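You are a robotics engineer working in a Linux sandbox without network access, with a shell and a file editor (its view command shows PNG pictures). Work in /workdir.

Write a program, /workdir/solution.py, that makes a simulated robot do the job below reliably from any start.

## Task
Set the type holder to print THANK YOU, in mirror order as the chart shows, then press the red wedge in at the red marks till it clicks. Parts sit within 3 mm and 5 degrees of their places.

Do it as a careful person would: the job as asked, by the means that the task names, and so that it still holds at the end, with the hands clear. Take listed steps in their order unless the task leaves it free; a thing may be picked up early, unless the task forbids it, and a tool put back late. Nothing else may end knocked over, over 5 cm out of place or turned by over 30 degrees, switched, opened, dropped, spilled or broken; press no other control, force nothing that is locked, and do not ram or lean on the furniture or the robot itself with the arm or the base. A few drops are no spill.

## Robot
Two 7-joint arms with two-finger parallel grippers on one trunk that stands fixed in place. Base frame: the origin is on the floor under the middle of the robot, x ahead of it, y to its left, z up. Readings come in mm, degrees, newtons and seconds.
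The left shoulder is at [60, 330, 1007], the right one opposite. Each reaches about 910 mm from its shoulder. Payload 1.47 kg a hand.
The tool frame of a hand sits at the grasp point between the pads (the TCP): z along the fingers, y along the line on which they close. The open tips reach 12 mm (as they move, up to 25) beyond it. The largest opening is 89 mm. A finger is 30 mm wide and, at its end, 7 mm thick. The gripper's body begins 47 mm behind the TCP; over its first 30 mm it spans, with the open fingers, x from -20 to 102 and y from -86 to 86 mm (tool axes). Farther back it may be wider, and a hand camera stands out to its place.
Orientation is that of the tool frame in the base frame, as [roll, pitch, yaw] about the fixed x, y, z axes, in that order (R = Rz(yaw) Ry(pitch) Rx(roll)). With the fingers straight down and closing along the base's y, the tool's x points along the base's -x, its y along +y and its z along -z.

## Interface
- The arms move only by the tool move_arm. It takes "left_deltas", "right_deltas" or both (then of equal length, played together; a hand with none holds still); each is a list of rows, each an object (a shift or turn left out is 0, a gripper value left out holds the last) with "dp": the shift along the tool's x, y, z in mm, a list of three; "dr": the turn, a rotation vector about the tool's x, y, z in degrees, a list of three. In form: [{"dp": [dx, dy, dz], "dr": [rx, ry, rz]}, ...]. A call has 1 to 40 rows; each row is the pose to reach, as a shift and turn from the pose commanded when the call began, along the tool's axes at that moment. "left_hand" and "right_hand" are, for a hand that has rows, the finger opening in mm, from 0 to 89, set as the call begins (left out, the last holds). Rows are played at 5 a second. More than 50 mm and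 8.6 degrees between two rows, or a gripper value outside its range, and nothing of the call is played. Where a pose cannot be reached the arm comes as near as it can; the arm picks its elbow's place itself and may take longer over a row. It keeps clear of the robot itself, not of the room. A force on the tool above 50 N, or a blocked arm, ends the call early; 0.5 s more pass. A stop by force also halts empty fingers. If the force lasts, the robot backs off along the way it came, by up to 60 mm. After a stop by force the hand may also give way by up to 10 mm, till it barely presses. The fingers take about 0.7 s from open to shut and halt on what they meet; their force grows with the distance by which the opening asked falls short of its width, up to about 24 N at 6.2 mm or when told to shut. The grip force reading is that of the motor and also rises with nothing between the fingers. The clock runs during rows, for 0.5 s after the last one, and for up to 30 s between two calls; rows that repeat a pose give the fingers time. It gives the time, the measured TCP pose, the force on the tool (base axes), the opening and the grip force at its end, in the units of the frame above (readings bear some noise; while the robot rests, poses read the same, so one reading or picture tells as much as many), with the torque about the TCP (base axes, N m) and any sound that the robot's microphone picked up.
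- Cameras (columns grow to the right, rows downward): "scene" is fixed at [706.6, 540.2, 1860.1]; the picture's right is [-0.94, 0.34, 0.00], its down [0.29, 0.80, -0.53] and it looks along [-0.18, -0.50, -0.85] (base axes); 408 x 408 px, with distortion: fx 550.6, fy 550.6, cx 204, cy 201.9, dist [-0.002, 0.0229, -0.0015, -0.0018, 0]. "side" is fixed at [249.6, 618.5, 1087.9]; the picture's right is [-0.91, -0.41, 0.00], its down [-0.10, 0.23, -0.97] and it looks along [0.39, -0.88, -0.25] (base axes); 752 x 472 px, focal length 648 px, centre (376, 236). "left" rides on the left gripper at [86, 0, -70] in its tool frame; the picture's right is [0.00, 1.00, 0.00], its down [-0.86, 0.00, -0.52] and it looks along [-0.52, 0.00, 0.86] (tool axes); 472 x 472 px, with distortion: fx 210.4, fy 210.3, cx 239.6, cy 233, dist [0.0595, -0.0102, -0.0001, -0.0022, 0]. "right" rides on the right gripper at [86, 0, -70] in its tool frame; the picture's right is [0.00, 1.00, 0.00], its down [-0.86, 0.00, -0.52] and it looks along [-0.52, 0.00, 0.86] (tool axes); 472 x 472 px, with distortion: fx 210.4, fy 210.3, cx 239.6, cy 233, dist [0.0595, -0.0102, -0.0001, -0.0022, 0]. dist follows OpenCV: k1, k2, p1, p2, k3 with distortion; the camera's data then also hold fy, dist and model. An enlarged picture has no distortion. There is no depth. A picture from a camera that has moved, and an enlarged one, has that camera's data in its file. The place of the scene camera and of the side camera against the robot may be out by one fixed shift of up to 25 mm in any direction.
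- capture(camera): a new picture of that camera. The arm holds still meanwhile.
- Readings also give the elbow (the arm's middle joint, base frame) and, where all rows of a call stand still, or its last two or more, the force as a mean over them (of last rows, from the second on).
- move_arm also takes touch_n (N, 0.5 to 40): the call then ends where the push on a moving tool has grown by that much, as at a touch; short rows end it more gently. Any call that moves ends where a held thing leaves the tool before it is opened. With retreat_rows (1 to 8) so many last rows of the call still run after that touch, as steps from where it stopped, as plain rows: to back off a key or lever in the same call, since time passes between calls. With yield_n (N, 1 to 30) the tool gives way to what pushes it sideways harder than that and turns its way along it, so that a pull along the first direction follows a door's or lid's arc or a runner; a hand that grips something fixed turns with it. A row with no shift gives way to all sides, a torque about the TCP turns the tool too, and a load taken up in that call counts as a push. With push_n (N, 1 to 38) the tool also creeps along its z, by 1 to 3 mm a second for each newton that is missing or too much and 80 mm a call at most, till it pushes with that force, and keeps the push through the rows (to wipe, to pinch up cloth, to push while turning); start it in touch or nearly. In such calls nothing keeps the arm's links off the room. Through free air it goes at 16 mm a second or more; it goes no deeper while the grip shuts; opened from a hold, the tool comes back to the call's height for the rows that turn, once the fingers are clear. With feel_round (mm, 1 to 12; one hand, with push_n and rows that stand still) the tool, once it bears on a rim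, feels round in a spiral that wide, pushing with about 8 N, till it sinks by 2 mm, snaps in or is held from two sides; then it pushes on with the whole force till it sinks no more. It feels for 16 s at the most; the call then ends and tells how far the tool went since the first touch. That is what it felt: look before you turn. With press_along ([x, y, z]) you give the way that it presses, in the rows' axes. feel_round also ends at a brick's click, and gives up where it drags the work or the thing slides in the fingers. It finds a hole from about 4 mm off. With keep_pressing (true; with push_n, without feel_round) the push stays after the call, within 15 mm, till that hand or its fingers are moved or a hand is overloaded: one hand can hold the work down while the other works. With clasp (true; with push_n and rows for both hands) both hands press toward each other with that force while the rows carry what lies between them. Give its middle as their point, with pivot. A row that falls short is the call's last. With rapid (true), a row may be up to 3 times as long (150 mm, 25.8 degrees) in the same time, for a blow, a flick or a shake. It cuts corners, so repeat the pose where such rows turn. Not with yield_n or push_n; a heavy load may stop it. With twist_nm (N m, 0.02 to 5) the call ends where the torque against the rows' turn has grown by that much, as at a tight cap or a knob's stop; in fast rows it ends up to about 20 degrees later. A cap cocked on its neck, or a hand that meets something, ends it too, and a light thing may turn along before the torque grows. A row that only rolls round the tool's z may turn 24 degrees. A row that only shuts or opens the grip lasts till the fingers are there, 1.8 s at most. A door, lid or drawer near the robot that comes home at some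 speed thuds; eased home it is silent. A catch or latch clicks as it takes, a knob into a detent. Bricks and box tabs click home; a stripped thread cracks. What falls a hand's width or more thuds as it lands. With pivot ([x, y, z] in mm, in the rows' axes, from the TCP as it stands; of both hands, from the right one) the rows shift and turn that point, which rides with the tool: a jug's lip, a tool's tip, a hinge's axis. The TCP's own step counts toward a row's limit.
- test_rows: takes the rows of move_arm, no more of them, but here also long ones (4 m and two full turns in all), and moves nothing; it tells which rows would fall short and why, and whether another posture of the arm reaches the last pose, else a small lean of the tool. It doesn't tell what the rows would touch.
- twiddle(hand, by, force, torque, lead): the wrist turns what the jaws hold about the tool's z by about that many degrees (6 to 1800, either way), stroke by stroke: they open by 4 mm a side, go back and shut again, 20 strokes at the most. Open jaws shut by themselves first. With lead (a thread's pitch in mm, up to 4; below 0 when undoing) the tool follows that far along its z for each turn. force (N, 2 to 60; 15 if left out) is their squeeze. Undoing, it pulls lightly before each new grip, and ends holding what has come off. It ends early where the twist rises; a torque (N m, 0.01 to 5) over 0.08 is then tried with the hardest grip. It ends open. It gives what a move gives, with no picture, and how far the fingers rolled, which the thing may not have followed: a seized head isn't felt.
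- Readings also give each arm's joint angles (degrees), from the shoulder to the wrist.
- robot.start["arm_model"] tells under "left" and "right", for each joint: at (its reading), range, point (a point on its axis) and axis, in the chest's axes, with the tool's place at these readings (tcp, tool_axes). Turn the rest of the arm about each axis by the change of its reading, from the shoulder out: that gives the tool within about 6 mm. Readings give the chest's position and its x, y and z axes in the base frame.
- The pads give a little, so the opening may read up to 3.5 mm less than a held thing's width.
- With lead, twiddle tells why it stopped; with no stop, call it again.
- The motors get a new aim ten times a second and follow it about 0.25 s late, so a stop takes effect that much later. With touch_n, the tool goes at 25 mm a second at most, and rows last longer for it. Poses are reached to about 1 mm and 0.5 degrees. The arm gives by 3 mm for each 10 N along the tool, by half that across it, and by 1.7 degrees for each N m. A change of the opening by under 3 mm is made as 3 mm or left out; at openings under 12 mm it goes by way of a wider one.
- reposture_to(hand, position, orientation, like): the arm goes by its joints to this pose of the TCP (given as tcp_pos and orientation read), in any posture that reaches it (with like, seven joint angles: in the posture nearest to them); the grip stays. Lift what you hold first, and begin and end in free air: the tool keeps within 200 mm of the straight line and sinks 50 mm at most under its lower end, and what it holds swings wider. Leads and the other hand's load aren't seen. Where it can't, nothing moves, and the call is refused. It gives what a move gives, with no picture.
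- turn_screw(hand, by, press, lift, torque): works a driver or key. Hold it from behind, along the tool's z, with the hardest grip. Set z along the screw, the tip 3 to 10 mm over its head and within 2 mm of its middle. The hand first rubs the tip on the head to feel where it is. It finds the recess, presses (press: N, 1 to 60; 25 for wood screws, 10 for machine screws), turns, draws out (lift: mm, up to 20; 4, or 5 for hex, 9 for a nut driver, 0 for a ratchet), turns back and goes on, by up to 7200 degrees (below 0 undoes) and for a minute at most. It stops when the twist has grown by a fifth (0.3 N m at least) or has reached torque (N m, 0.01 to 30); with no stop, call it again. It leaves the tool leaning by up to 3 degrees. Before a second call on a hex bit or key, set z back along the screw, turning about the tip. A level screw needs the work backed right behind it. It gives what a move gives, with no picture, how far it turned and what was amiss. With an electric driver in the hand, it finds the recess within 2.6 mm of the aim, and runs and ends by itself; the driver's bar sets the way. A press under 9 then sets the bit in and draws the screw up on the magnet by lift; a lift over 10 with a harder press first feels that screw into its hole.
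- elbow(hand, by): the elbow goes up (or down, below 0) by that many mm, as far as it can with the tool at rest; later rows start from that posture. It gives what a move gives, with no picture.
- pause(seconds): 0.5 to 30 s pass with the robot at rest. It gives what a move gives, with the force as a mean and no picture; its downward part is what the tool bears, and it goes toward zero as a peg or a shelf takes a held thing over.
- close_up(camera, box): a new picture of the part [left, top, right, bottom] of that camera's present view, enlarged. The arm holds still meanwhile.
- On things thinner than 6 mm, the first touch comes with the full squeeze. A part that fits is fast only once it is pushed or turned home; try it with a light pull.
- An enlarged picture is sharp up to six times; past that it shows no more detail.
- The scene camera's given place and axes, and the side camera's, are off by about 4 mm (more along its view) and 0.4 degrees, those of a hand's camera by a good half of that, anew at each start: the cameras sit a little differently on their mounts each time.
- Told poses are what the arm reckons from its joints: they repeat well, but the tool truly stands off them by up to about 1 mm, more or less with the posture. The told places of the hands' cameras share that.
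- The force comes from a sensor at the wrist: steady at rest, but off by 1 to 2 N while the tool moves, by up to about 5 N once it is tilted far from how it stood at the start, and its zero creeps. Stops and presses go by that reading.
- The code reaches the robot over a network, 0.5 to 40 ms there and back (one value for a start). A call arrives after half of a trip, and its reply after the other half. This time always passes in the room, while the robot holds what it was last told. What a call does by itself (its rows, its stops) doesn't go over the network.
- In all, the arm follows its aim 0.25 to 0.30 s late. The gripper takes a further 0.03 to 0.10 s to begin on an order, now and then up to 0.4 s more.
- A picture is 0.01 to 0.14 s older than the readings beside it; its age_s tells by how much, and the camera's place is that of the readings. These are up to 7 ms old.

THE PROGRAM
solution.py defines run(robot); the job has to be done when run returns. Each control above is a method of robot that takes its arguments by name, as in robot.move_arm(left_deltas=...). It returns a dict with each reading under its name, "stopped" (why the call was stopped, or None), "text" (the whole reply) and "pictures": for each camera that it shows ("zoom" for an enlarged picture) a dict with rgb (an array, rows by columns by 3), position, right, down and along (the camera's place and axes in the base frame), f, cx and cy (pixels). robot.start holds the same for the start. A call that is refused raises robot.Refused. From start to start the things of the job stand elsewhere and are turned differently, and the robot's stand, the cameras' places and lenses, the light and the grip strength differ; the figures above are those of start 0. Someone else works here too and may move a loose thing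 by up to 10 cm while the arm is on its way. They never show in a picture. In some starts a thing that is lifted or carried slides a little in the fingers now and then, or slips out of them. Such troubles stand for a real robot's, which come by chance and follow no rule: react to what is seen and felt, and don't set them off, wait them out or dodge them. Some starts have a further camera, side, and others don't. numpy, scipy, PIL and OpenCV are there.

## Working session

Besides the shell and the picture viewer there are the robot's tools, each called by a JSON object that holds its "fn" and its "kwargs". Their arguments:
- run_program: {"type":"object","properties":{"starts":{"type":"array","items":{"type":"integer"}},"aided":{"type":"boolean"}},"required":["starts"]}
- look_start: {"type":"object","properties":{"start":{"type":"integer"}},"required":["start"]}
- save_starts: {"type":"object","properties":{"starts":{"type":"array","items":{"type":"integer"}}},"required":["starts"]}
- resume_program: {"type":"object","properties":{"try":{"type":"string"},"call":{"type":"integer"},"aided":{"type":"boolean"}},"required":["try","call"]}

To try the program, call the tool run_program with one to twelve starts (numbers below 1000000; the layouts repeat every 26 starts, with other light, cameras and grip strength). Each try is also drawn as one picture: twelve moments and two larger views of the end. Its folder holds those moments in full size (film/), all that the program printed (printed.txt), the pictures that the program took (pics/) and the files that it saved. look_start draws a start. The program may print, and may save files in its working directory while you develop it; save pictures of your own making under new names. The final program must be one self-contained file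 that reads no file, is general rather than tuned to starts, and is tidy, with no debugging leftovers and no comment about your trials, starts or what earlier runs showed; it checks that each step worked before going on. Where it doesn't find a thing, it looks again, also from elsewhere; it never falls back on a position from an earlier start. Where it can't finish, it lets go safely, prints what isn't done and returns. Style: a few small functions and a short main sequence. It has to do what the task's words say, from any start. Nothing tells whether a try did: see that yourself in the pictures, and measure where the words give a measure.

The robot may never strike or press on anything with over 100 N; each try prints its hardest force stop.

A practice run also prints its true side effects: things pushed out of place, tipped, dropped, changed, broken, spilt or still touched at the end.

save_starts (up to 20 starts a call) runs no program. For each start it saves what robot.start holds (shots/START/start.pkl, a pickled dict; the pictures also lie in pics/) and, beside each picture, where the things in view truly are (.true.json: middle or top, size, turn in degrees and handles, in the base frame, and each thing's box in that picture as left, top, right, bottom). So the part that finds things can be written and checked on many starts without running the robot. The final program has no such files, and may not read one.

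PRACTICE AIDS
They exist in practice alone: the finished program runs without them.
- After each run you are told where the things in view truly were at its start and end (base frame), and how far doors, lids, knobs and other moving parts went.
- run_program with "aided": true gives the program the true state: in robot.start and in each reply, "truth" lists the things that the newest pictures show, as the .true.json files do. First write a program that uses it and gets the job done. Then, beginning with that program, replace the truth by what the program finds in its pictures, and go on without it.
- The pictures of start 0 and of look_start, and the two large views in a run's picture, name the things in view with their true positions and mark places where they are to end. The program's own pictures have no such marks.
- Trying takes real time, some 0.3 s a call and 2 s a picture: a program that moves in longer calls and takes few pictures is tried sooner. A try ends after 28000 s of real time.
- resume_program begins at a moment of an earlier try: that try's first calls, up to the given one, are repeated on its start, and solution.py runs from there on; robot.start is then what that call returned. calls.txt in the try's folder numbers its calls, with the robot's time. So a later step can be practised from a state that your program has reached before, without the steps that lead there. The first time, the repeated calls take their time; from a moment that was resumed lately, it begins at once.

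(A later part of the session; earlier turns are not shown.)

View /workdir/v/a.png

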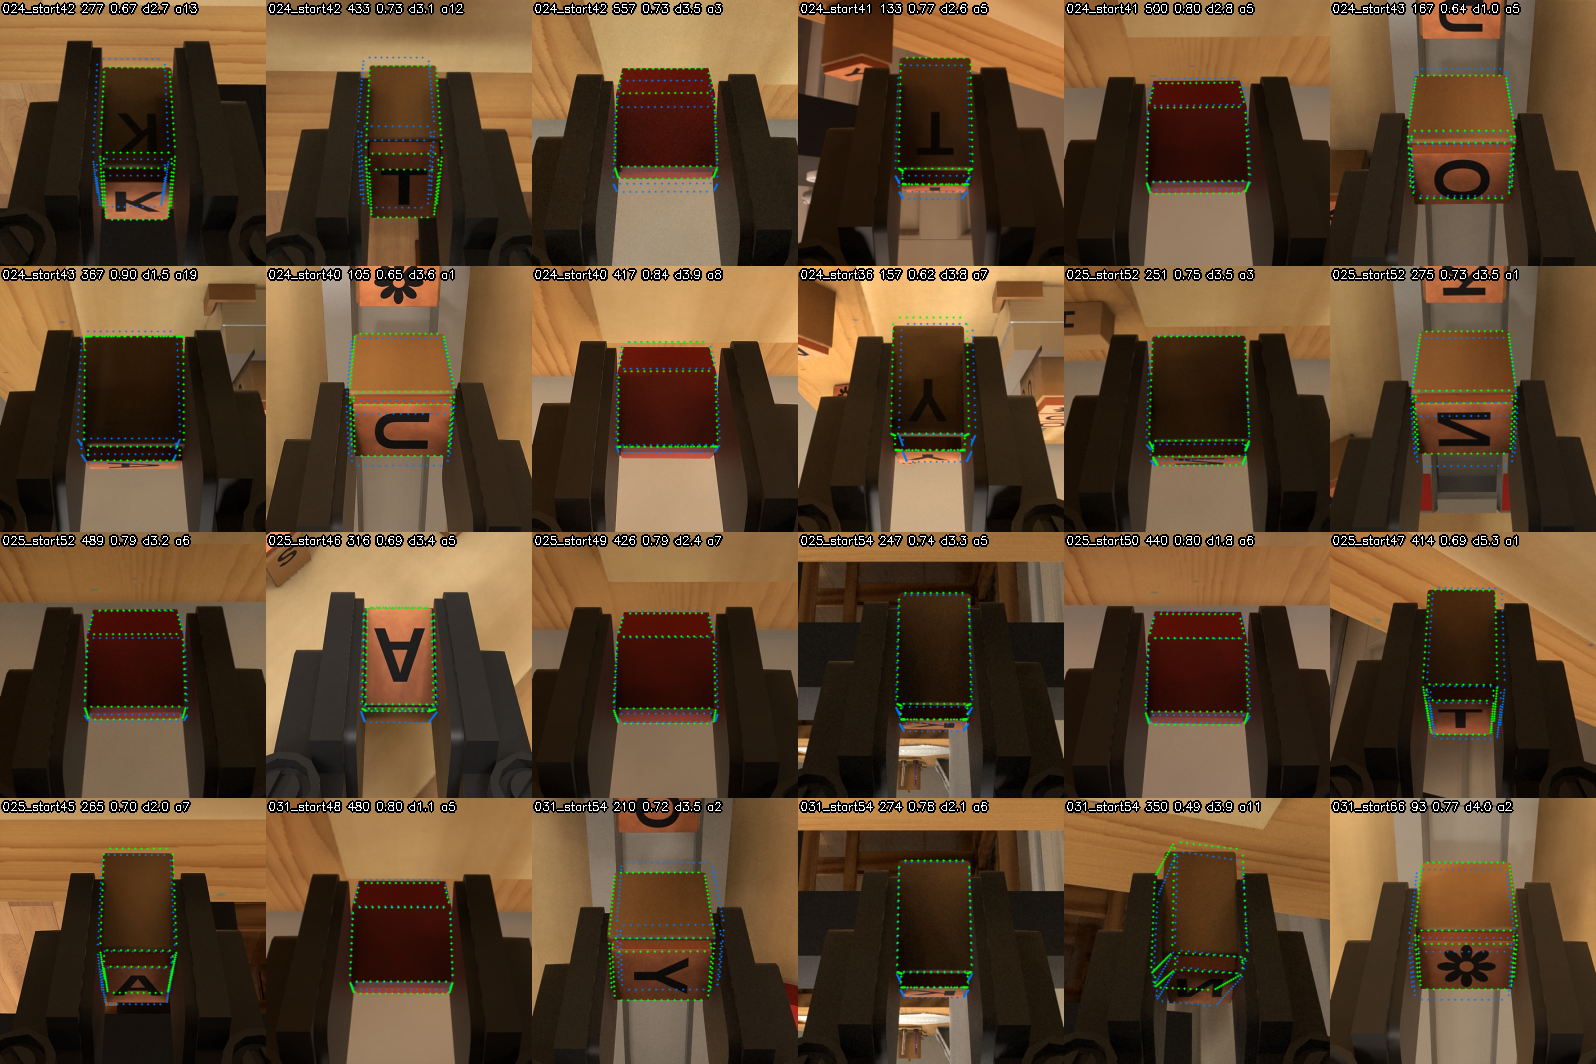

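```bash
cd /workdir && ls src dev && wc -l src/*.py && cat src/a_geom.py src/b_parts.py src/c_view.py
```

```text
dev:
base.py
build.sh
cal1.pkl
cal1.py
ctx.sh
e1.py
e2.py
e3.py
e4.py
e5.py
ed.py
f1.py
fake.py
keep.py
kin.py
lay.py
lib.py
m.py
mont.py
o1.py
plan1.py
show.py
showcal.py
smoke.py
sum.py
summ.py
t1.py
t10.pkl
t10.py
t11.py
t12.py
t13.py
t14.py
t15.py
t16.py
t17.py
t18.py
t19.py
t2.py
t20.py
t21.py
t22.py
t23.py
t24.py
t25.py
t26.py
t27.py
t28.py
t29.py
t3.py
t30.py
t31.py
t32.py
t33.py
t34.py
t35.py
t36.py
t37.py
t38.py
t39.py
t4.py
t40.py
t5.py
t6.py
t7.py
t8.py
t9.py
truth.py
util.py
why.py
x_collect.py
x_flip.py
x_log.py
x_probe.py
x_probe2.py
x_probe3.py
x_stress.py

src:
a_geom.py
b_parts.py
c_view.py
d_arm.py
e_find.py
f_read.py
g_bench.py
h_plan.py
i_handle.py
  115 src/a_geom.py
   41 src/b_parts.py
  111 src/c_view.py
  231 src/d_arm.py
  132 src/e_find.py
   48 src/f_read.py
  201 src/g_bench.py
  141 src/h_plan.py
  234 src/i_handle.py
 1254 total
"""Set the type holder to print THANK YOU and lock the line with the red wedge.

Lengths are mm, angles degrees, poses 4x4 matrices in the base frame. A piece's frame sits at its
middle, with x along the line of type and z toward its printing face (the wedge: toward its head).
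The holder's frame sits at the middle of its top, with x toward the red marks.
"""
import functools
import itertools

import cv2
import numpy as np
from numpy.linalg import inv, norm
from scipy.spatial import ConvexHull
from scipy.spatial.transform import Rotation


class Trouble(Exception):
    """A step did not work."""


# ---------------------------------------------------------------- geometry

def frame(axes, origin):
    T = np.eye(4)
    T[:3, :3], T[:3, 3] = axes, origin
    return T


def pose(x=0, y=0, z=0, yaw=0, pitch=0, roll=0):
    return frame(Rotation.from_euler('xyz', [roll, pitch, yaw], degrees=True).as_matrix(), [x, y, z])


def apply(T, points):
    return np.asarray(points, float) @ T[:3, :3].T + T[:3, 3]


def unit(v):
    return v / (norm(v, axis=-1, keepdims=True) + 1e-9)


def turn_of(T):
    return Rotation.from_matrix(T[:3, :3]).as_rotvec(degrees=True)


def yaw_of(T):
    return np.degrees(np.arctan2(T[1, 0], T[0, 0]))


def apart(A, B):
    """The distance and the angle between two poses."""
    return norm(A[:3, 3] - B[:3, 3]), norm(turn_of(inv(A) @ B))


def agree(A, B, distance, angle):
    return all(np.less(apart(A, B), (distance, angle)))


def grid(*ticks):
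    return np.array(list(itertools.product(*ticks)), float)


def spread(low, high, step):
    return np.linspace(low, high, int(np.ceil(norm(np.subtract(high, low)) / step)) + 1)


def skin(spans, step):
    """Points all over the surface of a box."""
    points = grid(*(spread(low, high, step) for low, high in spans))
    return points[np.isclose(points[:, :, None], spans).any((1, 2))]


class Solid:
    """A convex body, given by its corners."""

    def __init__(self, *corners):
        self.corners = np.vstack(corners)
        self.planes = np.unique(ConvexHull(self.corners).equations.round(6), axis=0)

    def moved(self, T):
        return Solid(apply(T, self.corners))

    def heights(self, points):
        """How far the points lie outside each face."""
        return points @ self.planes[:, :3].T + self.planes[:, 3]

    def distance(self, points):
        return self.heights(points).max(-1)

    def hides(self, eye, points):
        """Whether the lines of sight to the points pass through the body."""
        first, last = self.heights(eye) + 0.05, self.heights(points) + 0.05
        crossing = first / (first - last + 1e-9)
        enters = np.where(first > last, crossing, 0).max(-1)
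        leaves = np.where(first < last, crossing, 1).min(-1)
        return np.maximum(enters, 0) < np.minimum(leaves, 1)

    def edges(self):
        """Points along the edges, each with its edge's direction."""
        on_face, rows = abs(self.heights(self.corners)) < 0.01, []
        for a, b in itertools.combinations(on_face.T, 2):
            if (a & b).sum() == 2:
                start, end = self.corners[a & b]
                rows += [(point, unit(end - start)) for point in spread(start, end, 1.5)[1:-1]]
        return np.array(rows)


def box(*spans):
    return Solid(grid(*spans))


def outline(solids, eye):
    """The edge points of a group of solids that can be seen from the eye."""
    edges = np.vstack([solid.edges for solid in solids])
    return edges[~np.any([solid.hides(eye, edges[:, 0]) for solid in solids], axis=0)]


# ---------------------------------------------------------------- the parts

HOLDER_TOP = 773
BOARD_TOP, TABLE_TOP, CHANNEL_FLOOR = -24, -33, -10
BOARD = box((-280, 280), (-75, 165), (TABLE_TOP, BOARD_TOP))
HOLDER = box((-104, 104), (-21, 21), (BOARD_TOP, 0))
HOLDER_WALLS = [box((-104, 104), (-21, 21), (BOARD_TOP, CHANNEL_FLOOR)),
                *(box((-104, 104), span, (BOARD_TOP, 0)) for span in ((-21, -11.4), (11.4, 21))),
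                *(box(span, (-21, 21), (BOARD_TOP, 0)) for span in ((-104, -94), (94, 104)))]
RED_MARKS = [box((82, 102), (side * 13.7, side * 20.7), (-1, 0.1)) for side in (-1, 1)]
HOLDER_RIM = np.vstack([solid.edges[solid.edges[:, 0, 2] > -0.01] for solid in (HOLDER, *RED_MARKS)])
CHART = Solid(grid((-125, 125), (80, 160), [BOARD_TOP]), grid((-125, 125), [160], [58]))
TABLE_EDGE = -146
TABLE = box((-900, 366), (TABLE_EDGE, 259), (-100, TABLE_TOP))
NEIGHBOUR = [box((-900, -323), (-125, 215), (TABLE_TOP, -15)), box((-900, -338), (-110, 200), (TABLE_TOP, -8)),
             box((-900, -425), (100, 259), (TABLE_TOP, 260))]
WALLS = [box((375, 900), (-900, 900), (-800, 900)), box((-900, 900), (268, 900), (-800, 900))]
DOWNWARD = pose(roll=180)


class Shape:
    """A kind of loose piece: its size, and its solids, of which the last is the brightly coloured one."""

    def __init__(self, size, *solids):
        self.size, self.solids = np.array(size), solids
        self.hull = Solid(*(solid.corners for solid in solids))
        self.points = np.vstack([self.hull.corners, self.hull.edges[::2, 0]])

    def outline(self, eye):
        return outline(self.solids, eye)


BLOCK = Shape((16, 22, 27), box((-7.8, 7.8), (-10.85, 10.85), (-13.4, 10.4)), box((-7, 7), (-10, 10), (10.2, 13.5)))
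WEDGE = Shape((12, 22, 24), Solid(grid((-6, 6), (-11, 11), (-5, 11.6)), grid((-3.5, 3.5), (-10, 10), [-12])))

LINE = ['flower', 'U', 'O', 'Y', 'heart', 'K', 'N', 'A', 'H', 'T', 'flower']
SIGNS = sorted({*LINE, 'E', 'R', 'S'})
SLOTS = [pose(-86 + 16 * index, 0, CHANNEL_FLOOR + 13.5) for index in range(len(LINE))]
WEDGE_SLOT = pose(88, 0, CHANNEL_FLOOR + 12)


# ---------------------------------------------------------------- pictures

class View:
    """An enlarged picture, in log colours, with its camera's pose."""

    def __init__(self, picture, correction=np.eye(4)):
        self.colours = np.log(cv2.GaussianBlur(picture['rgb'].astype(np.float32), (0, 0), 0.8) + 6)
        self.axes = np.array([picture['right'], picture['down'], picture['along']]) @ correction[:3, :3].T
        self.eye = apply(correction, picture['position'])
        self.focal, self.centre = picture['f'], np.array([picture['cx'], picture['cy']])
        self.middle = np.array(self.colours.shape[:2]) / 2

    def pixels(self, points):
        local = (points - self.eye) @ self.axes.T
        return self.centre + self.focal * local[..., :2] / np.maximum(local[..., 2:], 1e-3)

    def scale(self, point):
        """Pixels to the millimetre at a point."""
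        return self.focal / ((point - self.eye) @ self.axes[2])

    def shows(self, points):
        pixels = self.pixels(points)
        return ((pixels > 2) & (pixels < self.colours.shape[0] - 3)).all(-1)

    def on_level(self, pixel, height):
        ray = np.append((pixel - self.centre) / self.focal, 1) @ self.axes
        return self.eye + ray * (height - self.eye[2]) / ray[2]

    def sample(self, points):
        """The colours at a table of points."""
        return cv2.remap(self.colours, self.pixels(points).astype(np.float32), None, cv2.INTER_LINEAR,
                         borderMode=cv2.BORDER_REPLICATE)

    def flatten(self, T, xs, ys):
        """The picture as it would lie on the xy plane of the frame T."""
        return self.sample(apply(T, np.dstack(np.broadcast_arrays(xs[None, :], ys[:, None], 0))))


def warmth(colours):
    return colours[..., 0] - colours[..., 2]


def redness(colours):
    """Below zero for wood, near zero for grey and for the printing pads, far above for red."""
    return colours[..., 0] - 2 * colours[..., 1] + colours[..., 2]


def edge_offsets(view, points, along, reach):
    """For points on edges: the way across the edge, how far that way the colours step, and how clearly."""
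    across, offsets = unit(np.cross(points - view.eye, along)), np.linspace(-reach, reach, 21)
    probes, half = points[:, None] + offsets[:, None] * across[:, None], max(0.3, reach / 6) * across[:, None]
    steps = norm(sum(view.sample(probes + slide + half) - view.sample(probes + slide - half)
                     for slide in np.multiply.outer((-0.5, 0, 0.5), along[:, None])), axis=-1) / 3
    peaks = (steps / (steps.max(1, keepdims=True) + 1e-6) * np.exp(-0.5 * (offsets / reach) ** 2)) ** 12
    return across, peaks @ offsets / (peaks.sum(1) + 1e-12), np.minimum(np.ptp(steps, axis=1) / 0.12, 1)


def fit_edges(view, edges_from, T, freedoms, reaches, blinds=()):
    """Pull a model onto the edges in a view. Returns the share of its edges that were found, and its pose.

    edges_from(eye) gives the model's edge points that face the eye, and the blinds may hide some of these.
    The rows of freedoms are the motions (shift, turn) that the model may make.
    """
    for reach in reaches:
        edges = edges_from(apply(inv(T), view.eye))
        points = apply(T, edges[:, 0])
        seen = np.all([view.shows(points), *(~blind.hides(view.eye, points) for blind in blinds)], axis=0)
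        if seen.sum() < 20:
            return 0, T
        across, offsets, weights = edge_offsets(view, points[seen], edges[seen, 1] @ T[:3, :3].T, reach)
        rows, motion = np.hstack([across, np.cross(points[seen] - T[:3, 3], across)]) @ freedoms.T, np.zeros(len(freedoms))
        for scale in (1, 0.7, 0.5):
            trust = weights / (1 + ((offsets - rows @ motion) / (scale * reach)) ** 2) ** 2
            motion = np.linalg.solve((rows.T * trust) @ rows + 0.05 * np.eye(len(motion)), (rows.T * trust) @ offsets)
        shift, turn = np.split(motion @ freedoms, 2)
        T = frame(Rotation.from_rotvec(turn).as_matrix() @ T[:3, :3], T[:3, 3] + shift)
    return trust.mean(), T


def ranked(scored):
    return sorted(scored, key=lambda entry: -entry[0])


def best(scored):
    return ranked(scored)[0]


FAIR_FIT, GOOD_FIT = 0.5, 0.6
SLIDING, TUMBLING = np.eye(6)[[0, 1, 5]], np.eye(6)[[0, 1, 3, 4, 5]]


def shifts_and_turn(axis):
    return np.vstack([np.eye(6)[:3], np.append((0, 0, 0), axis)])


def match_holder(view, guess, reach, step, yaws):
    """Search a picture for the holder's colours: grey on wood, with two red marks. Returns a score and a pose."""
    xs, ys = np.arange(-124, 125, step), np.arange(-44, 45, step)
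    plan = np.dstack(np.broadcast_arrays(xs[None, :], ys[:, None], -0.5))
    model = np.where((HOLDER.distance(plan) < 0)[..., None], (0.2, 0), (1, -0.3))
    model[np.any([mark.distance(plan) < 0 for mark in RED_MARKS], axis=0)] = (1.2, 1.2)
    found = []
    for yaw in yaws:
        T = guess @ pose(yaw=yaw)
        colours = view.flatten(T, np.arange(-124 - reach, 125 + reach, step), np.arange(-44 - reach, 45 + reach, step))
        tones = np.dstack([warmth(colours), redness(colours)]).clip(-0.5, 1.2)
        _, score, _, place = cv2.minMaxLoc(cv2.matchTemplate(tones, model.astype(np.float32), cv2.TM_CCOEFF_NORMED))
        found.append((score, T @ pose(*(np.array(place) * step - reach))))
    return best(found)
```

```bash
cd /workdir && cat src/d_arm.py src/e_find.py src/f_read.py
```

```text
# ---------------------------------------------------------------- the arms

CAMERA = pose(86, 0, -70) @ frame([[0, -0.856, -0.517], [1, 0, 0], [0, -0.517, 0.856]], 0)
HAND_BODY = np.vstack([skin(spans, 12) for spans in (
    ((-26, 26), (-51, 51), (-75, -46)), ((-37, 37), (-51, 51), (-150, -75)), ((-56, -32), (-16, 16), (-122, -83)),
    ((75, 104), (-13, 13), (-100, -68)), ((104, 110), (-13, 13), (-92, -80)), ((37, 75), (-6, 6), (-125, -100)))])
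NO_LOAD = np.zeros((0, 3))


def tip_length(opening):
    return np.interp(opening, (0, 22, 32, 45, 60, 89), (24.3, 25, 24.8, 23.3, 21.3, 12))


@functools.cache
def finger_points(opening):
    inner, tip = opening / 2, tip_length(opening)
    finger = np.vstack([skin(((-15, 15), (inner, inner + 7.4), (tip - 44, tip)), 4),
                        skin(((-8.5, 8.5), (inner + 7, inner + 13), (tip - 44, tip - 10)), 5),
                        skin(((-13, 13), (inner, inner + 30), (tip - 60, tip - 44)), 8),
                        skin(((-13, 13), (inner + 30, inner + 52), (tip - 85, tip - 58)), 8)])
    return np.vstack([finger, finger * (1, -1, 1)])


def gap(points, solids):
    return np.min([solid.distance(points) for solid in solids], axis=0)


def hand_gap(T, opening, solids):
    """The room left round the hand; its body is given 6 mm more than the fingers."""
    return min(gap(apply(T, finger_points(opening)), solids).min(), gap(apply(T, HAND_BODY), solids).min() - 6)


class Arm:
    """One arm with its gripper and its camera."""

    def __init__(self, robot, side, bench):
        self.robot, self.side, self.bench = robot, side, bench
        model = robot.start['arm_model'][side]
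        chest = frame(np.transpose(robot.start['chest axes']), robot.start['chest position'])
        self.stance, self.limits = np.array(model['at']), np.array(model['range'])
        self.pivots, self.axes = apply(chest, model['point']), unit(np.array(model['axis']) @ chest[:3, :3].T)
        self.stance_tool = chest @ frame(np.transpose(model['tool_axes']), model['tcp'])
        self.rest = pose(*self.pivots[0] + (330, 50, 20), yaw=90) @ DOWNWARD
        self.ahead = pose(540, 0.2 * self.pivots[0, 1], self.rest[2, 3], yaw=90) @ DOWNWARD
        self.berth = box((-65, 120), (-70, 70), (-330, 30)).moved(self.rest)
        self.mount_error, self.calibrated, self.load, self.caution = np.eye(4), False, None, 0
        self.read(robot.start)
        self.aim = self.tool

    def read(self, reply):
        angles = Rotation.from_euler('xyz', reply[f'{self.side}_orientation'], degrees=True)
        self.tool = frame(angles.as_matrix(), reply[f'{self.side}_tcp_pos'])
        self.joints = np.array(reply[f'{self.side}_joint angles'])
        self.opening = reply[f'{self.side}_grip_width']
        return reply

    def chain(self, joints):
        """For rows of joint angles: the tool poses, and each joint's point and axis."""
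        T, pivots, axes = np.tile(np.eye(4), (len(joints), 1, 1)), [], []
        for pivot, axis, angles in zip(self.pivots, self.axes, (joints - self.stance).T):
            pivots.append(T[:, :3, :3] @ pivot + T[:, :3, 3])
            axes.append(T[:, :3, :3] @ axis)
            step = np.tile(np.eye(4), (len(joints), 1, 1))
            step[:, :3, :3] = Rotation.from_rotvec(np.outer(angles, axis), degrees=True).as_matrix()
            step[:, :3, 3] = pivot - step[:, :3, :3] @ pivot
            T = T @ step
        return T @ self.stance_tool, np.stack(pivots, 1), np.stack(axes, 1)

    def adjust(self, joints, tools):
        """Bring rows of joint angles onto tool poses, keeping the elbow's swing. Returns them, and which are usable."""
        joints, moving = np.array(joints, float), [0, 1, 3, 4, 5, 6]
        for _ in range(30):
            present, pivots, axes = self.chain(joints)
            turns = Rotation.from_matrix(tools[..., :3, :3] @ present[:, :3, :3].transpose(0, 2, 1)).as_rotvec()
            error = np.hstack([(tools[..., :3, 3] - present[:, :3, 3]) / 300, turns])
            reached = norm(error, axis=1) < 1e-3
            if reached.all():
                break
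            J = np.dstack([np.cross(axes, present[:, None, :3, 3] - pivots) / 300, axes])[:, moving]
            step = np.linalg.solve(J @ J.transpose(0, 2, 1) + 2e-3 * np.eye(6), J @ error[..., None])[..., 0]
            joints[:, moving] += np.degrees(step / np.maximum(1, abs(step).max(1, keepdims=True) / 0.5))
        joints = (joints + 180) % 360 - 180
        in_range = ((joints > self.limits[:, 0] + 6) & (joints < self.limits[:, 1] - 6)).all(1)
        return joints, reached & in_range & (joints[:, 3] > 40)

    def limb_gap(self, joints):
        """For rows of joint angles: the room left round elbow, forearm and wrist, taken as a string of balls."""
        tools, pivots, axes = self.chain(joints)
        outward = np.sign(self.pivots[0, 1]) * axes
        elbow, wrist, flange = pivots[:, 3], pivots[:, 5], tools[:, :3, 3] - 160 * tools[:, :3, 2]
        balls = [(elbow, 62), (elbow + 75 * outward[:, 3], 62), (wrist, 48), (wrist + 62 * outward[:, 5], 47),
                 (flange, 50), (flange - 50 * tools[:, :3, 2], 44), (flange - 95 * tools[:, :3, 2], 46),
                 (0.3 * elbow + 0.7 * wrist + 55 * outward[:, 5], 52), (0.6 * elbow + 0.4 * wrist, 75)]
        solids = self.bench.fixtures + [other.berth for other in self.bench.arms if other is not self]
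        return np.min([gap(centres, solids) - radius for centres, radius in balls], axis=0) - self.caution

    def posture(self, T):
        """Joint angles that reach T with the arm clear of the room, or None."""
        offset = T[:3, 3] - 150 * T[:3, 2] - self.pivots[0]
        bearing = np.degrees(np.arctan2(offset[1], offset[0])) * self.axes[0, 2]
        joints, usable = self.adjust([[bearing, 10, swing, 100, 0, 60, 0] for swing in (0, 20, -20, 40, -40)], T)
        joints = joints[usable & (abs(joints[:, 5]) > 10)]
        room = self.limb_gap(joints) if len(joints) else [0]
        return joints[np.argmax(np.minimum(room, 30))] if max(room) > 5 else None

    def is_free(self, start, end, load, is_last):
        """Whether a sweep keeps arm, hand and load 5 mm clear, or as clear as at its start or at the way's end."""
        joints, carried = spread(start, end, 3), np.vstack([finger_points(round(self.opening)), HAND_BODY, load])
        swept = np.array([apply(T, carried) for T in self.chain(joints)[0]])
        rooms = np.array([self.limb_gap(joints) + 3, gap(swept, self.bench.solids()).min(1)])
        needed = np.clip(rooms[:, -1] - 1, 0.5, 5) if is_last else 5
        return all(rooms.min(1) > np.minimum(needed, rooms[:, 0] - 1))

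    def route(self, goal, load=NO_LOAD):
        """Postures that lead to the goal in free sweeps of the joints, directly or over raised points; or none."""
        def raised(T):
            inward = unit((self.rest - T)[:3, 3] * (1, 1, 0))
            return [pose(z=45) @ T, pose(*40 * inward + (0, 0, 110)) @ T, pose(*130 * inward + (0, 0, 130)) @ T]

        @functools.cache
        def stop(index):
            return self.joints if index < 0 else self.posture([*vias, goal][index])

        @functools.cache
        def free(a, b):
            return stop(b) is not None and self.is_free(stop(a), stop(b), load, b == len(vias))

        vias = [self.aim, *raised(self.aim), self.ahead, self.rest, *raised(goal)[::-1]]
        for count in range(0 if stop(len(vias)) is None else 5):
            for chosen in itertools.combinations(range(len(vias)), count):
                stops = (-1, *chosen, len(vias))
                if all(free(a, b) for a, b in itertools.pairwise(stops)):
                    return [stop(index) for index in stops]
        return []

    def escort(self, goal, load, track):
        """Postures that take the load along a track of four points and turn it between the middle two; or none."""
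        last, stages = self.posture(goal), []
        if last is None:
            return []
        marks = np.hstack([track, [self.joints, self.joints, last, last]])
        for a, b in itertools.pairwise(marks):
            count = np.ceil(max(norm((b - a)[:3]) / 90, abs(b - a)[3:].max() / 40))
            stages += list(np.linspace(a, b, int(count) + 1)[1:])
        places, seeds = np.split(np.array(stages), [3], axis=1)
        tools = self.chain(seeds)[0]
        tools[:, :3, 3] = places - tools[:, :3, :3] @ load.mean(0)
        joints, usable = self.adjust(seeds, tools)
        postures = [self.joints, *joints]
        free = (self.is_free(a, b, load, b is postures[-1]) for a, b in itertools.pairwise(postures))
        return postures if usable.all() and all(free) else []

    def sweep(self, joints, T=None, halvings=2):
        """Turn the joints to a posture, which gives the pose T; by halves if that is refused."""
        T = self.chain(joints[None])[0][0] if T is None else T
        try:
            reply = self.read(self.robot.reposture_to(
                hand=self.side, position=T[:3, 3].tolist(), like=joints.tolist(),
                orientation=Rotation.from_matrix(T[:3, :3]).as_euler('xyz', degrees=True).tolist()))
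        except self.robot.Refused as refusal:
            if not halvings:
                raise Trouble(f'a move was refused: {refusal}') from None
            self.sweep((self.joints + joints) / 2, None, halvings - 1)
            return self.sweep(joints, T, halvings - 1)
        self.aim = self.tool if reply['stopped'] else T
        if reply['stopped']:
            self.caution += 10 * ('blocked' in reply['stopped'])
            raise Trouble(reply['stopped'])
        if abs(self.joints - joints).max() > 35:
            raise Trouble('the arm has taken another posture')

    def travel(self, goal, load=NO_LOAD, tracks=()):
        """Go to a pose through free air, in stages so short that the arm keeps to the way that was checked."""
        postures = next(filter(None, (self.escort(goal, load, track) for track in tracks)), 0) or self.route(goal, load)
        if not postures:
            raise Trouble('there is no free way to a pose')
        stages = []
        for a, b in itertools.pairwise(postures):
            length = norm(np.diff(self.chain(spread(a, b, 10))[0][:, :3, 3], axis=0), axis=1).sum()
            count = 1 + int(max(length / (120 if len(load) else 300), abs(b - a).max() / 55))
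            stages += list(np.linspace(a, b, count + 1)[1:])
        for joints in stages[:-1]:
            self.sweep(joints)
        self.sweep(stages[-1], goal)

    def glide(self, goal, step=20, opening=None, hold=2, **options):
        """Move in a straight line, step mm to a row, then hold still for some rows."""
        change = inv(self.aim) @ goal
        shift, turn = change[:3, 3], turn_of(change)
        count = min(38, max(1, int(np.ceil(max(norm(shift) / step, norm(turn) / 6)))))
        rows = [{'dp': (shift * share).tolist(), 'dr': (turn * share).tolist()}
                for share in np.minimum(np.arange(1, count + hold + 1) / count, 1)]
        if opening is not None:
            options[f'{self.side}_hand'] = float(opening)
        reply = self.read(self.robot.move_arm(**{f'{self.side}_deltas': rows}, **options))
        self.aim = self.tool if reply['stopped'] else goal
        return reply

    def grip(self, opening):
        self.glide(self.aim, opening=opening, hold=4)

    def picture(self, left, top, size):
        picture = self.robot.close_up(camera=self.side, box=[left, top, left + size, top + size])['pictures']['zoom']
        return View(picture, self.tool @ self.mount_error @ inv(self.tool))

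    def close_up(self, point, radius):
        """An enlarged picture of the ball round a point."""
        lens = self.robot.start['pictures'][self.side]
        local = apply(inv(self.tool @ self.mount_error @ CAMERA), point)
        slant = local[:2] / local[2]
        middle = (lens['cx'], lens['cy']) + lens['f'] * slant * (1 + lens['dist'][0] * slant @ slant)
        size = int(np.clip(2 * radius * lens['f'] * norm(local) / local[2] ** 2, 78, 472))
        return self.picture(*np.clip(middle - size / 2, 0, 472 - size).astype(int).tolist(), size)

    def calibrate(self):
        """Find the camera's true place on its mount from the open fingertips, which must show dark on bright."""
        if not self.calibrated:
            inner = self.opening / 2
            marks = np.array([np.array([point, way, outward]) * (1, side, 1) for start, end, way, outward in (
                ((15, inner + 7.4, 4), (15, inner + 7.4, 16), (0, 0, 1), (0, 1, 0)),
                ((15, inner + 3, 18.9), (15, inner + 6.5, 18.9), (0, 1, 0), (0, 0, 1)))
                for point in np.linspace(start, end, 12) for side in (-1, 1)])
            view = self.close_up(apply(self.tool, (15, 0, 12)), 48)
            share, seen = best(fit_edges(view, lambda eye: marks, self.tool @ pose(y=y), shifts_and_turn(view.axes[2]),
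                                         (5, 4, 3, 1.5, 0.8, 0.6)) for y in (0, -3, 3))
            inside, outside = view.sample(apply(seen, [marks[:, 0] - marks[:, 2], marks[:, 0] + marks[:, 2]])).mean(-1)
            if share > 0.96 and (outside - inside).min() > 0.3 and agree(seen, self.tool, 10, 0.9):
                self.mount_error, self.calibrated = inv(seen) @ self.tool, True
        return self.calibrated


# ---------------------------------------------------------------- finding pieces

RESTING = [pose(yaw=yaw, pitch=pitch, roll=roll) for pitch, roll, turn in (
    (0, 0, 180), (0, 180, 180), (90, 0, 360), (0, 90, 360)) for yaw in range(0, turn, 10)]
TILTS = [*(pose(**{axis: angle}) for axis in ('pitch', 'roll') for angle in (25, 67, 113)),
         *(pose(pitch=90) @ pose(yaw=angle) for angle in (30, 60, 120, 150))]
LEANING = [pose(yaw=yaw) @ tilt for tilt in TILTS for yaw in range(0, 360, 12)]


def coloured_patches(view, shape, lead):
    """Outlines of the patches in the colour of the wedge, or of the pads; these are pinker than wood by the lead."""
    colours = cv2.GaussianBlur(view.colours, (0, 0), 0.9)
    orange = colours[..., 0] - colours[..., 1]
    pink = orange - 0.7 * (colours[..., 1] - colours[..., 2])
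    wood = np.median(pink[orange >= min(0.17, orange.max())]).clip(-0.09, 0.02)
    mask = np.uint8((pink > 0.4) & (orange > 0.55))
    if shape is BLOCK:
        mask = np.uint8((pink > wood + lead) & (orange > 0.27) & (cv2.dilate(mask, np.ones((11, 11))) == 0))
    return cv2.findContours(mask, cv2.RETR_EXTERNAL, cv2.CHAIN_APPROX_NONE)[0]


def patch_at(view, shape, place, lead):
    """A mask, at half the picture's size, of the most likely coloured patch near a place."""
    scale, mask = view.scale(place), np.zeros(view.colours.shape[:2], np.uint8)

    def merit(patch):
        distance = -min(0, cv2.pointPolygonTest(patch, view.pixels(place).tolist(), True)) / scale
        return min(cv2.contourArea(patch) / scale ** 2, 60) * np.exp(-(distance / 16) ** 2)

    patch = max(coloured_patches(view, shape, lead), key=merit, default=None)
    if patch is not None and merit(patch) > 3:
        cv2.drawContours(mask, [patch], 0, 1, -1)
    return mask[::2, ::2].copy()


def middle_of(mask):
    moments = cv2.moments(mask)
    return np.array([moments['m10'], moments['m01']]) / (moments['m00'] + 1e-9)


def paint(view, shape, T):
    """Where a piece at the pose T would show its bright colour, at half the picture's size."""
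    mask, eye = np.zeros(np.array(view.colours.shape[:2]) // 2, np.uint8), apply(inv(T), view.eye)
    for solid in sorted(shape.solids, key=lambda solid: (solid is shape.solids[-1]) == (eye[2] > 10)):
        corners = cv2.convexHull(np.round(8 * view.pixels(apply(T, solid.corners))).astype(np.int32))
        cv2.fillConvexPoly(mask, corners, int(solid is shape.solids[-1]), shift=4)
    return mask


def overlap(a, b):
    return cv2.countNonZero(a & b) / (cv2.countNonZero(a | b) + 1)


def settle(shape, T, eye, holder):
    """Slide a pose along the line of sight until the piece rests on the lowest level that has room for it."""
    sight = T[:3, 3] - eye
    for level in (TABLE_TOP, BOARD_TOP, CHANNEL_FLOOR, 0):
        drop = holder[2, 3] + level - apply(T, shape.hull.corners)[:, 2].min()
        rested = pose(*sight * drop / sight[2]) @ T
        if gap(apply(inv(holder) @ rested, shape.points), [BOARD, *HOLDER_WALLS]).min() > -2.5:
            break
    return rested


def fit_to_patch(view, shape, patch, holder, turns, freedoms, guesses, blinds):
    """Try the turns on a coloured patch and refine the best on the edges. Returns a score and a pose.

    A pose counts for more if it agrees with one of the guesses, which come from other views.
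    """
    spot = 2 * middle_of(patch)

    def placed(T):
        T = pose(*view.on_level(spot, holder[2, 3] - 15)) @ T
        for _ in range(2):
            shift = view.on_level(spot, T[2, 3]) - view.on_level(2 * middle_of(paint(view, shape, T)), T[2, 3])
            T = settle(shape, pose(*shift) @ T, view.eye, holder)
        return overlap(paint(view, shape, T), patch), T

    def refined(T, reaches):
        share, T = fit_edges(view, shape.outline, T, freedoms, reaches, blinds)
        score = share * view.shows(apply(T, shape.points)).mean() * (0.6 + 0.4 * overlap(paint(view, shape, T), patch))
        T = settle(shape, T, view.eye, holder)
        return score + 0.12 * any(agree(guess, T @ pose(yaw=yaw), 5, 5) for guess in guesses for yaw in (0, 180)), T

    fits = [*((1, T) for T in guesses), *map(placed, turns)]
    for count, reaches in ((24, (2.5, 1.3)), (4, (1.5, 1)), (2, (1, 0.7))):
        fits = [refined(T, reaches) for _, T in ranked(fits)[:count]]
    return best(fits)


def oblongs(view, middle, reach):
    """Scores and poses of the shapes like a block's end that a view shows on the level of a point."""
    ticks = np.arange(-reach - 14, reach + 15)
    for yaw in range(0, 180, 10):
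        colours = view.flatten(pose(*middle, yaw), ticks, ticks)
        across, along = (abs(cv2.Sobel(colours, -1, *order)).mean(-1).clip(0, 0.6) for order in ((1, 0), (0, 1)))
        sides = [*(np.roll(cv2.blur(across, (1, 19)), shift, 1) for shift in (-8, 8)),
                 *(np.roll(cv2.blur(along, (13, 1)), shift, 0) for shift in (-11, 11))]
        merit = (np.min(sides, 0) + np.mean(sides, 0) - cv2.blur(across + along, (9, 15)))[14:-14, 14:-14]
        for row, column in np.argwhere((merit == cv2.dilate(merit, np.ones((15, 15)))) & (merit > 0.3)):
            yield merit[row, column], pose(*middle, yaw) @ pose(column - reach, row - reach)


def face_down_blocks(view, pixel, reach, holder):
    """Scores and poses of the blocks round a pixel that stand on their pads and show an end of plain wood."""
    def is_bare(end):
        spot, tones = apply(inv(holder), end[:3, 3]), warmth(view.flatten(end, np.arange(-6, 7), np.arange(-9, 10)))
        return (HOLDER.distance(spot) > 6 and TABLE.distance(spot + (0, 0, TABLE_TOP - 9)) < 0
                and 0.5 < tones.mean() < 1.3 and tones.std() < 0.05)

    def fit(end):
        T = settle(BLOCK, end @ pose(z=-13.5) @ DOWNWARD, view.eye, holder)
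        share, T = fit_edges(view, lambda eye: outline(BLOCK.solids[:1], eye), T, SLIDING, (2.5, 1.5, 1, 0.7))
        return share * view.shows(apply(T, BLOCK.points)).mean() * is_bare(T @ pose(z=-13.5)), T

    ends = [end for _, end in ranked(oblongs(view, view.on_level(pixel, holder[2, 3]), reach)) if is_bare(end)]
    return [fit(end) for end in ends[:30]]


def fit_piece(view, shape, place, holder, guesses, blinds):
    """The score and the pose of the piece that a view shows near a place."""
    found = 0, pose(*place)
    for lead, turns, freedoms in ((0.14, RESTING, SLIDING), (0.09, RESTING, SLIDING), (0.14, LEANING, TUMBLING)):
        patch = patch_at(view, shape, place, lead)
        if found[0] < GOOD_FIT and patch.any():
            fit = fit_to_patch(view, shape, patch, holder, turns, freedoms, guesses, blinds)
            found = fit if fit[0] > found[0] + 0.08 else found
    if found[0] < GOOD_FIT and shape is BLOCK and any(guess[2, 2] < -0.98 for guess in guesses):
        return best([found, *face_down_blocks(view, view.pixels(place), 20, holder)])
    return found


# ---------------------------------------------------------------- reading type

@functools.cache
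def stencil(sign):
    """A sign as it stands on a printing face, mirrored, at four pixels to the millimetre."""
    canvas, turn = np.zeros((200, 200), np.uint8), np.linspace(0, 2 * np.pi, 200)
    if sign == 'flower':
        curve = np.array([np.cos(turn), np.sin(turn)]) * (42 + 38 * abs(np.cos(4 * turn)) ** 0.7)
        cv2.circle(cv2.fillPoly(canvas, [(100 + curve.T).astype(np.int32)], 255), (100, 100), 17, 0, -1)
    elif sign == 'heart':
        curve = np.array([16 * np.sin(turn) ** 3, np.cos(np.outer(turn, (1, 2, 3, 4))) @ (-13, 5, 2, 1)])
        cv2.fillPoly(canvas, [(100 + 5 * curve.T).astype(np.int32)], 255)
    else:
        cv2.putText(canvas, sign, (30, 160), cv2.FONT_HERSHEY_SIMPLEX, 5, 255, 22)
    left, top, width, height = cv2.boundingRect(canvas)
    columns, rows = (41, 46) if sign.isupper() else (48, 48)
    ink = cv2.resize(canvas[top:top + height, left:left + width][:, ::-1], (columns, rows), interpolation=cv2.INTER_AREA)
    return cv2.GaussianBlur(np.pad(ink, ((7, 7), (1, 1))).astype(np.float32), (0, 0), 1.5)


def ink_on(view, face):
    """How dark a face of a block is all over, at four pixels to the millimetre."""
    return -view.flatten(face, np.arange(-7, 7, 0.25), np.arange(9, -9, -0.25))[..., 0]


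def likeness(ink, model):
    return cv2.matchTemplate(np.ascontiguousarray(ink), model, cv2.TM_CCOEFF_NORMED).max()


def read_block(view, T):
    """The sign on an upright block or None, its pose with the sign's head toward y, and whether that is certain.

    Letters that look the same upside down are told by the label on their front side.
    """
    turns = T, T @ pose(yaw=180)
    score, sign, turn = max((likeness(ink_on(view, turns[turn] @ pose(z=13.5)), stencil(sign)), sign, turn)
                            for turn in (0, 1) for sign in SIGNS)
    if score < 0.74:
        return None, T, False
    if sign not in ('H', 'N', 'O'):
        return sign, turns[turn], True
    slant = unit(apply(inv(T), view.eye))[1]
    turn = int(slant > 0)
    ink = ink_on(view, turns[turn] @ pose(0, -10.85, 2.5, roll=90) @ np.diag([-0.8, 0.8, 1, 1]))
    labelled, blank = likeness(ink, stencil(sign)) > 0.65, ink[10:-10, 6:-6].std() < 0.09
    return (sign, turns[turn ^ int(blank)], True) if abs(slant) > 0.25 and labelled != blank else (sign, T, False)
```

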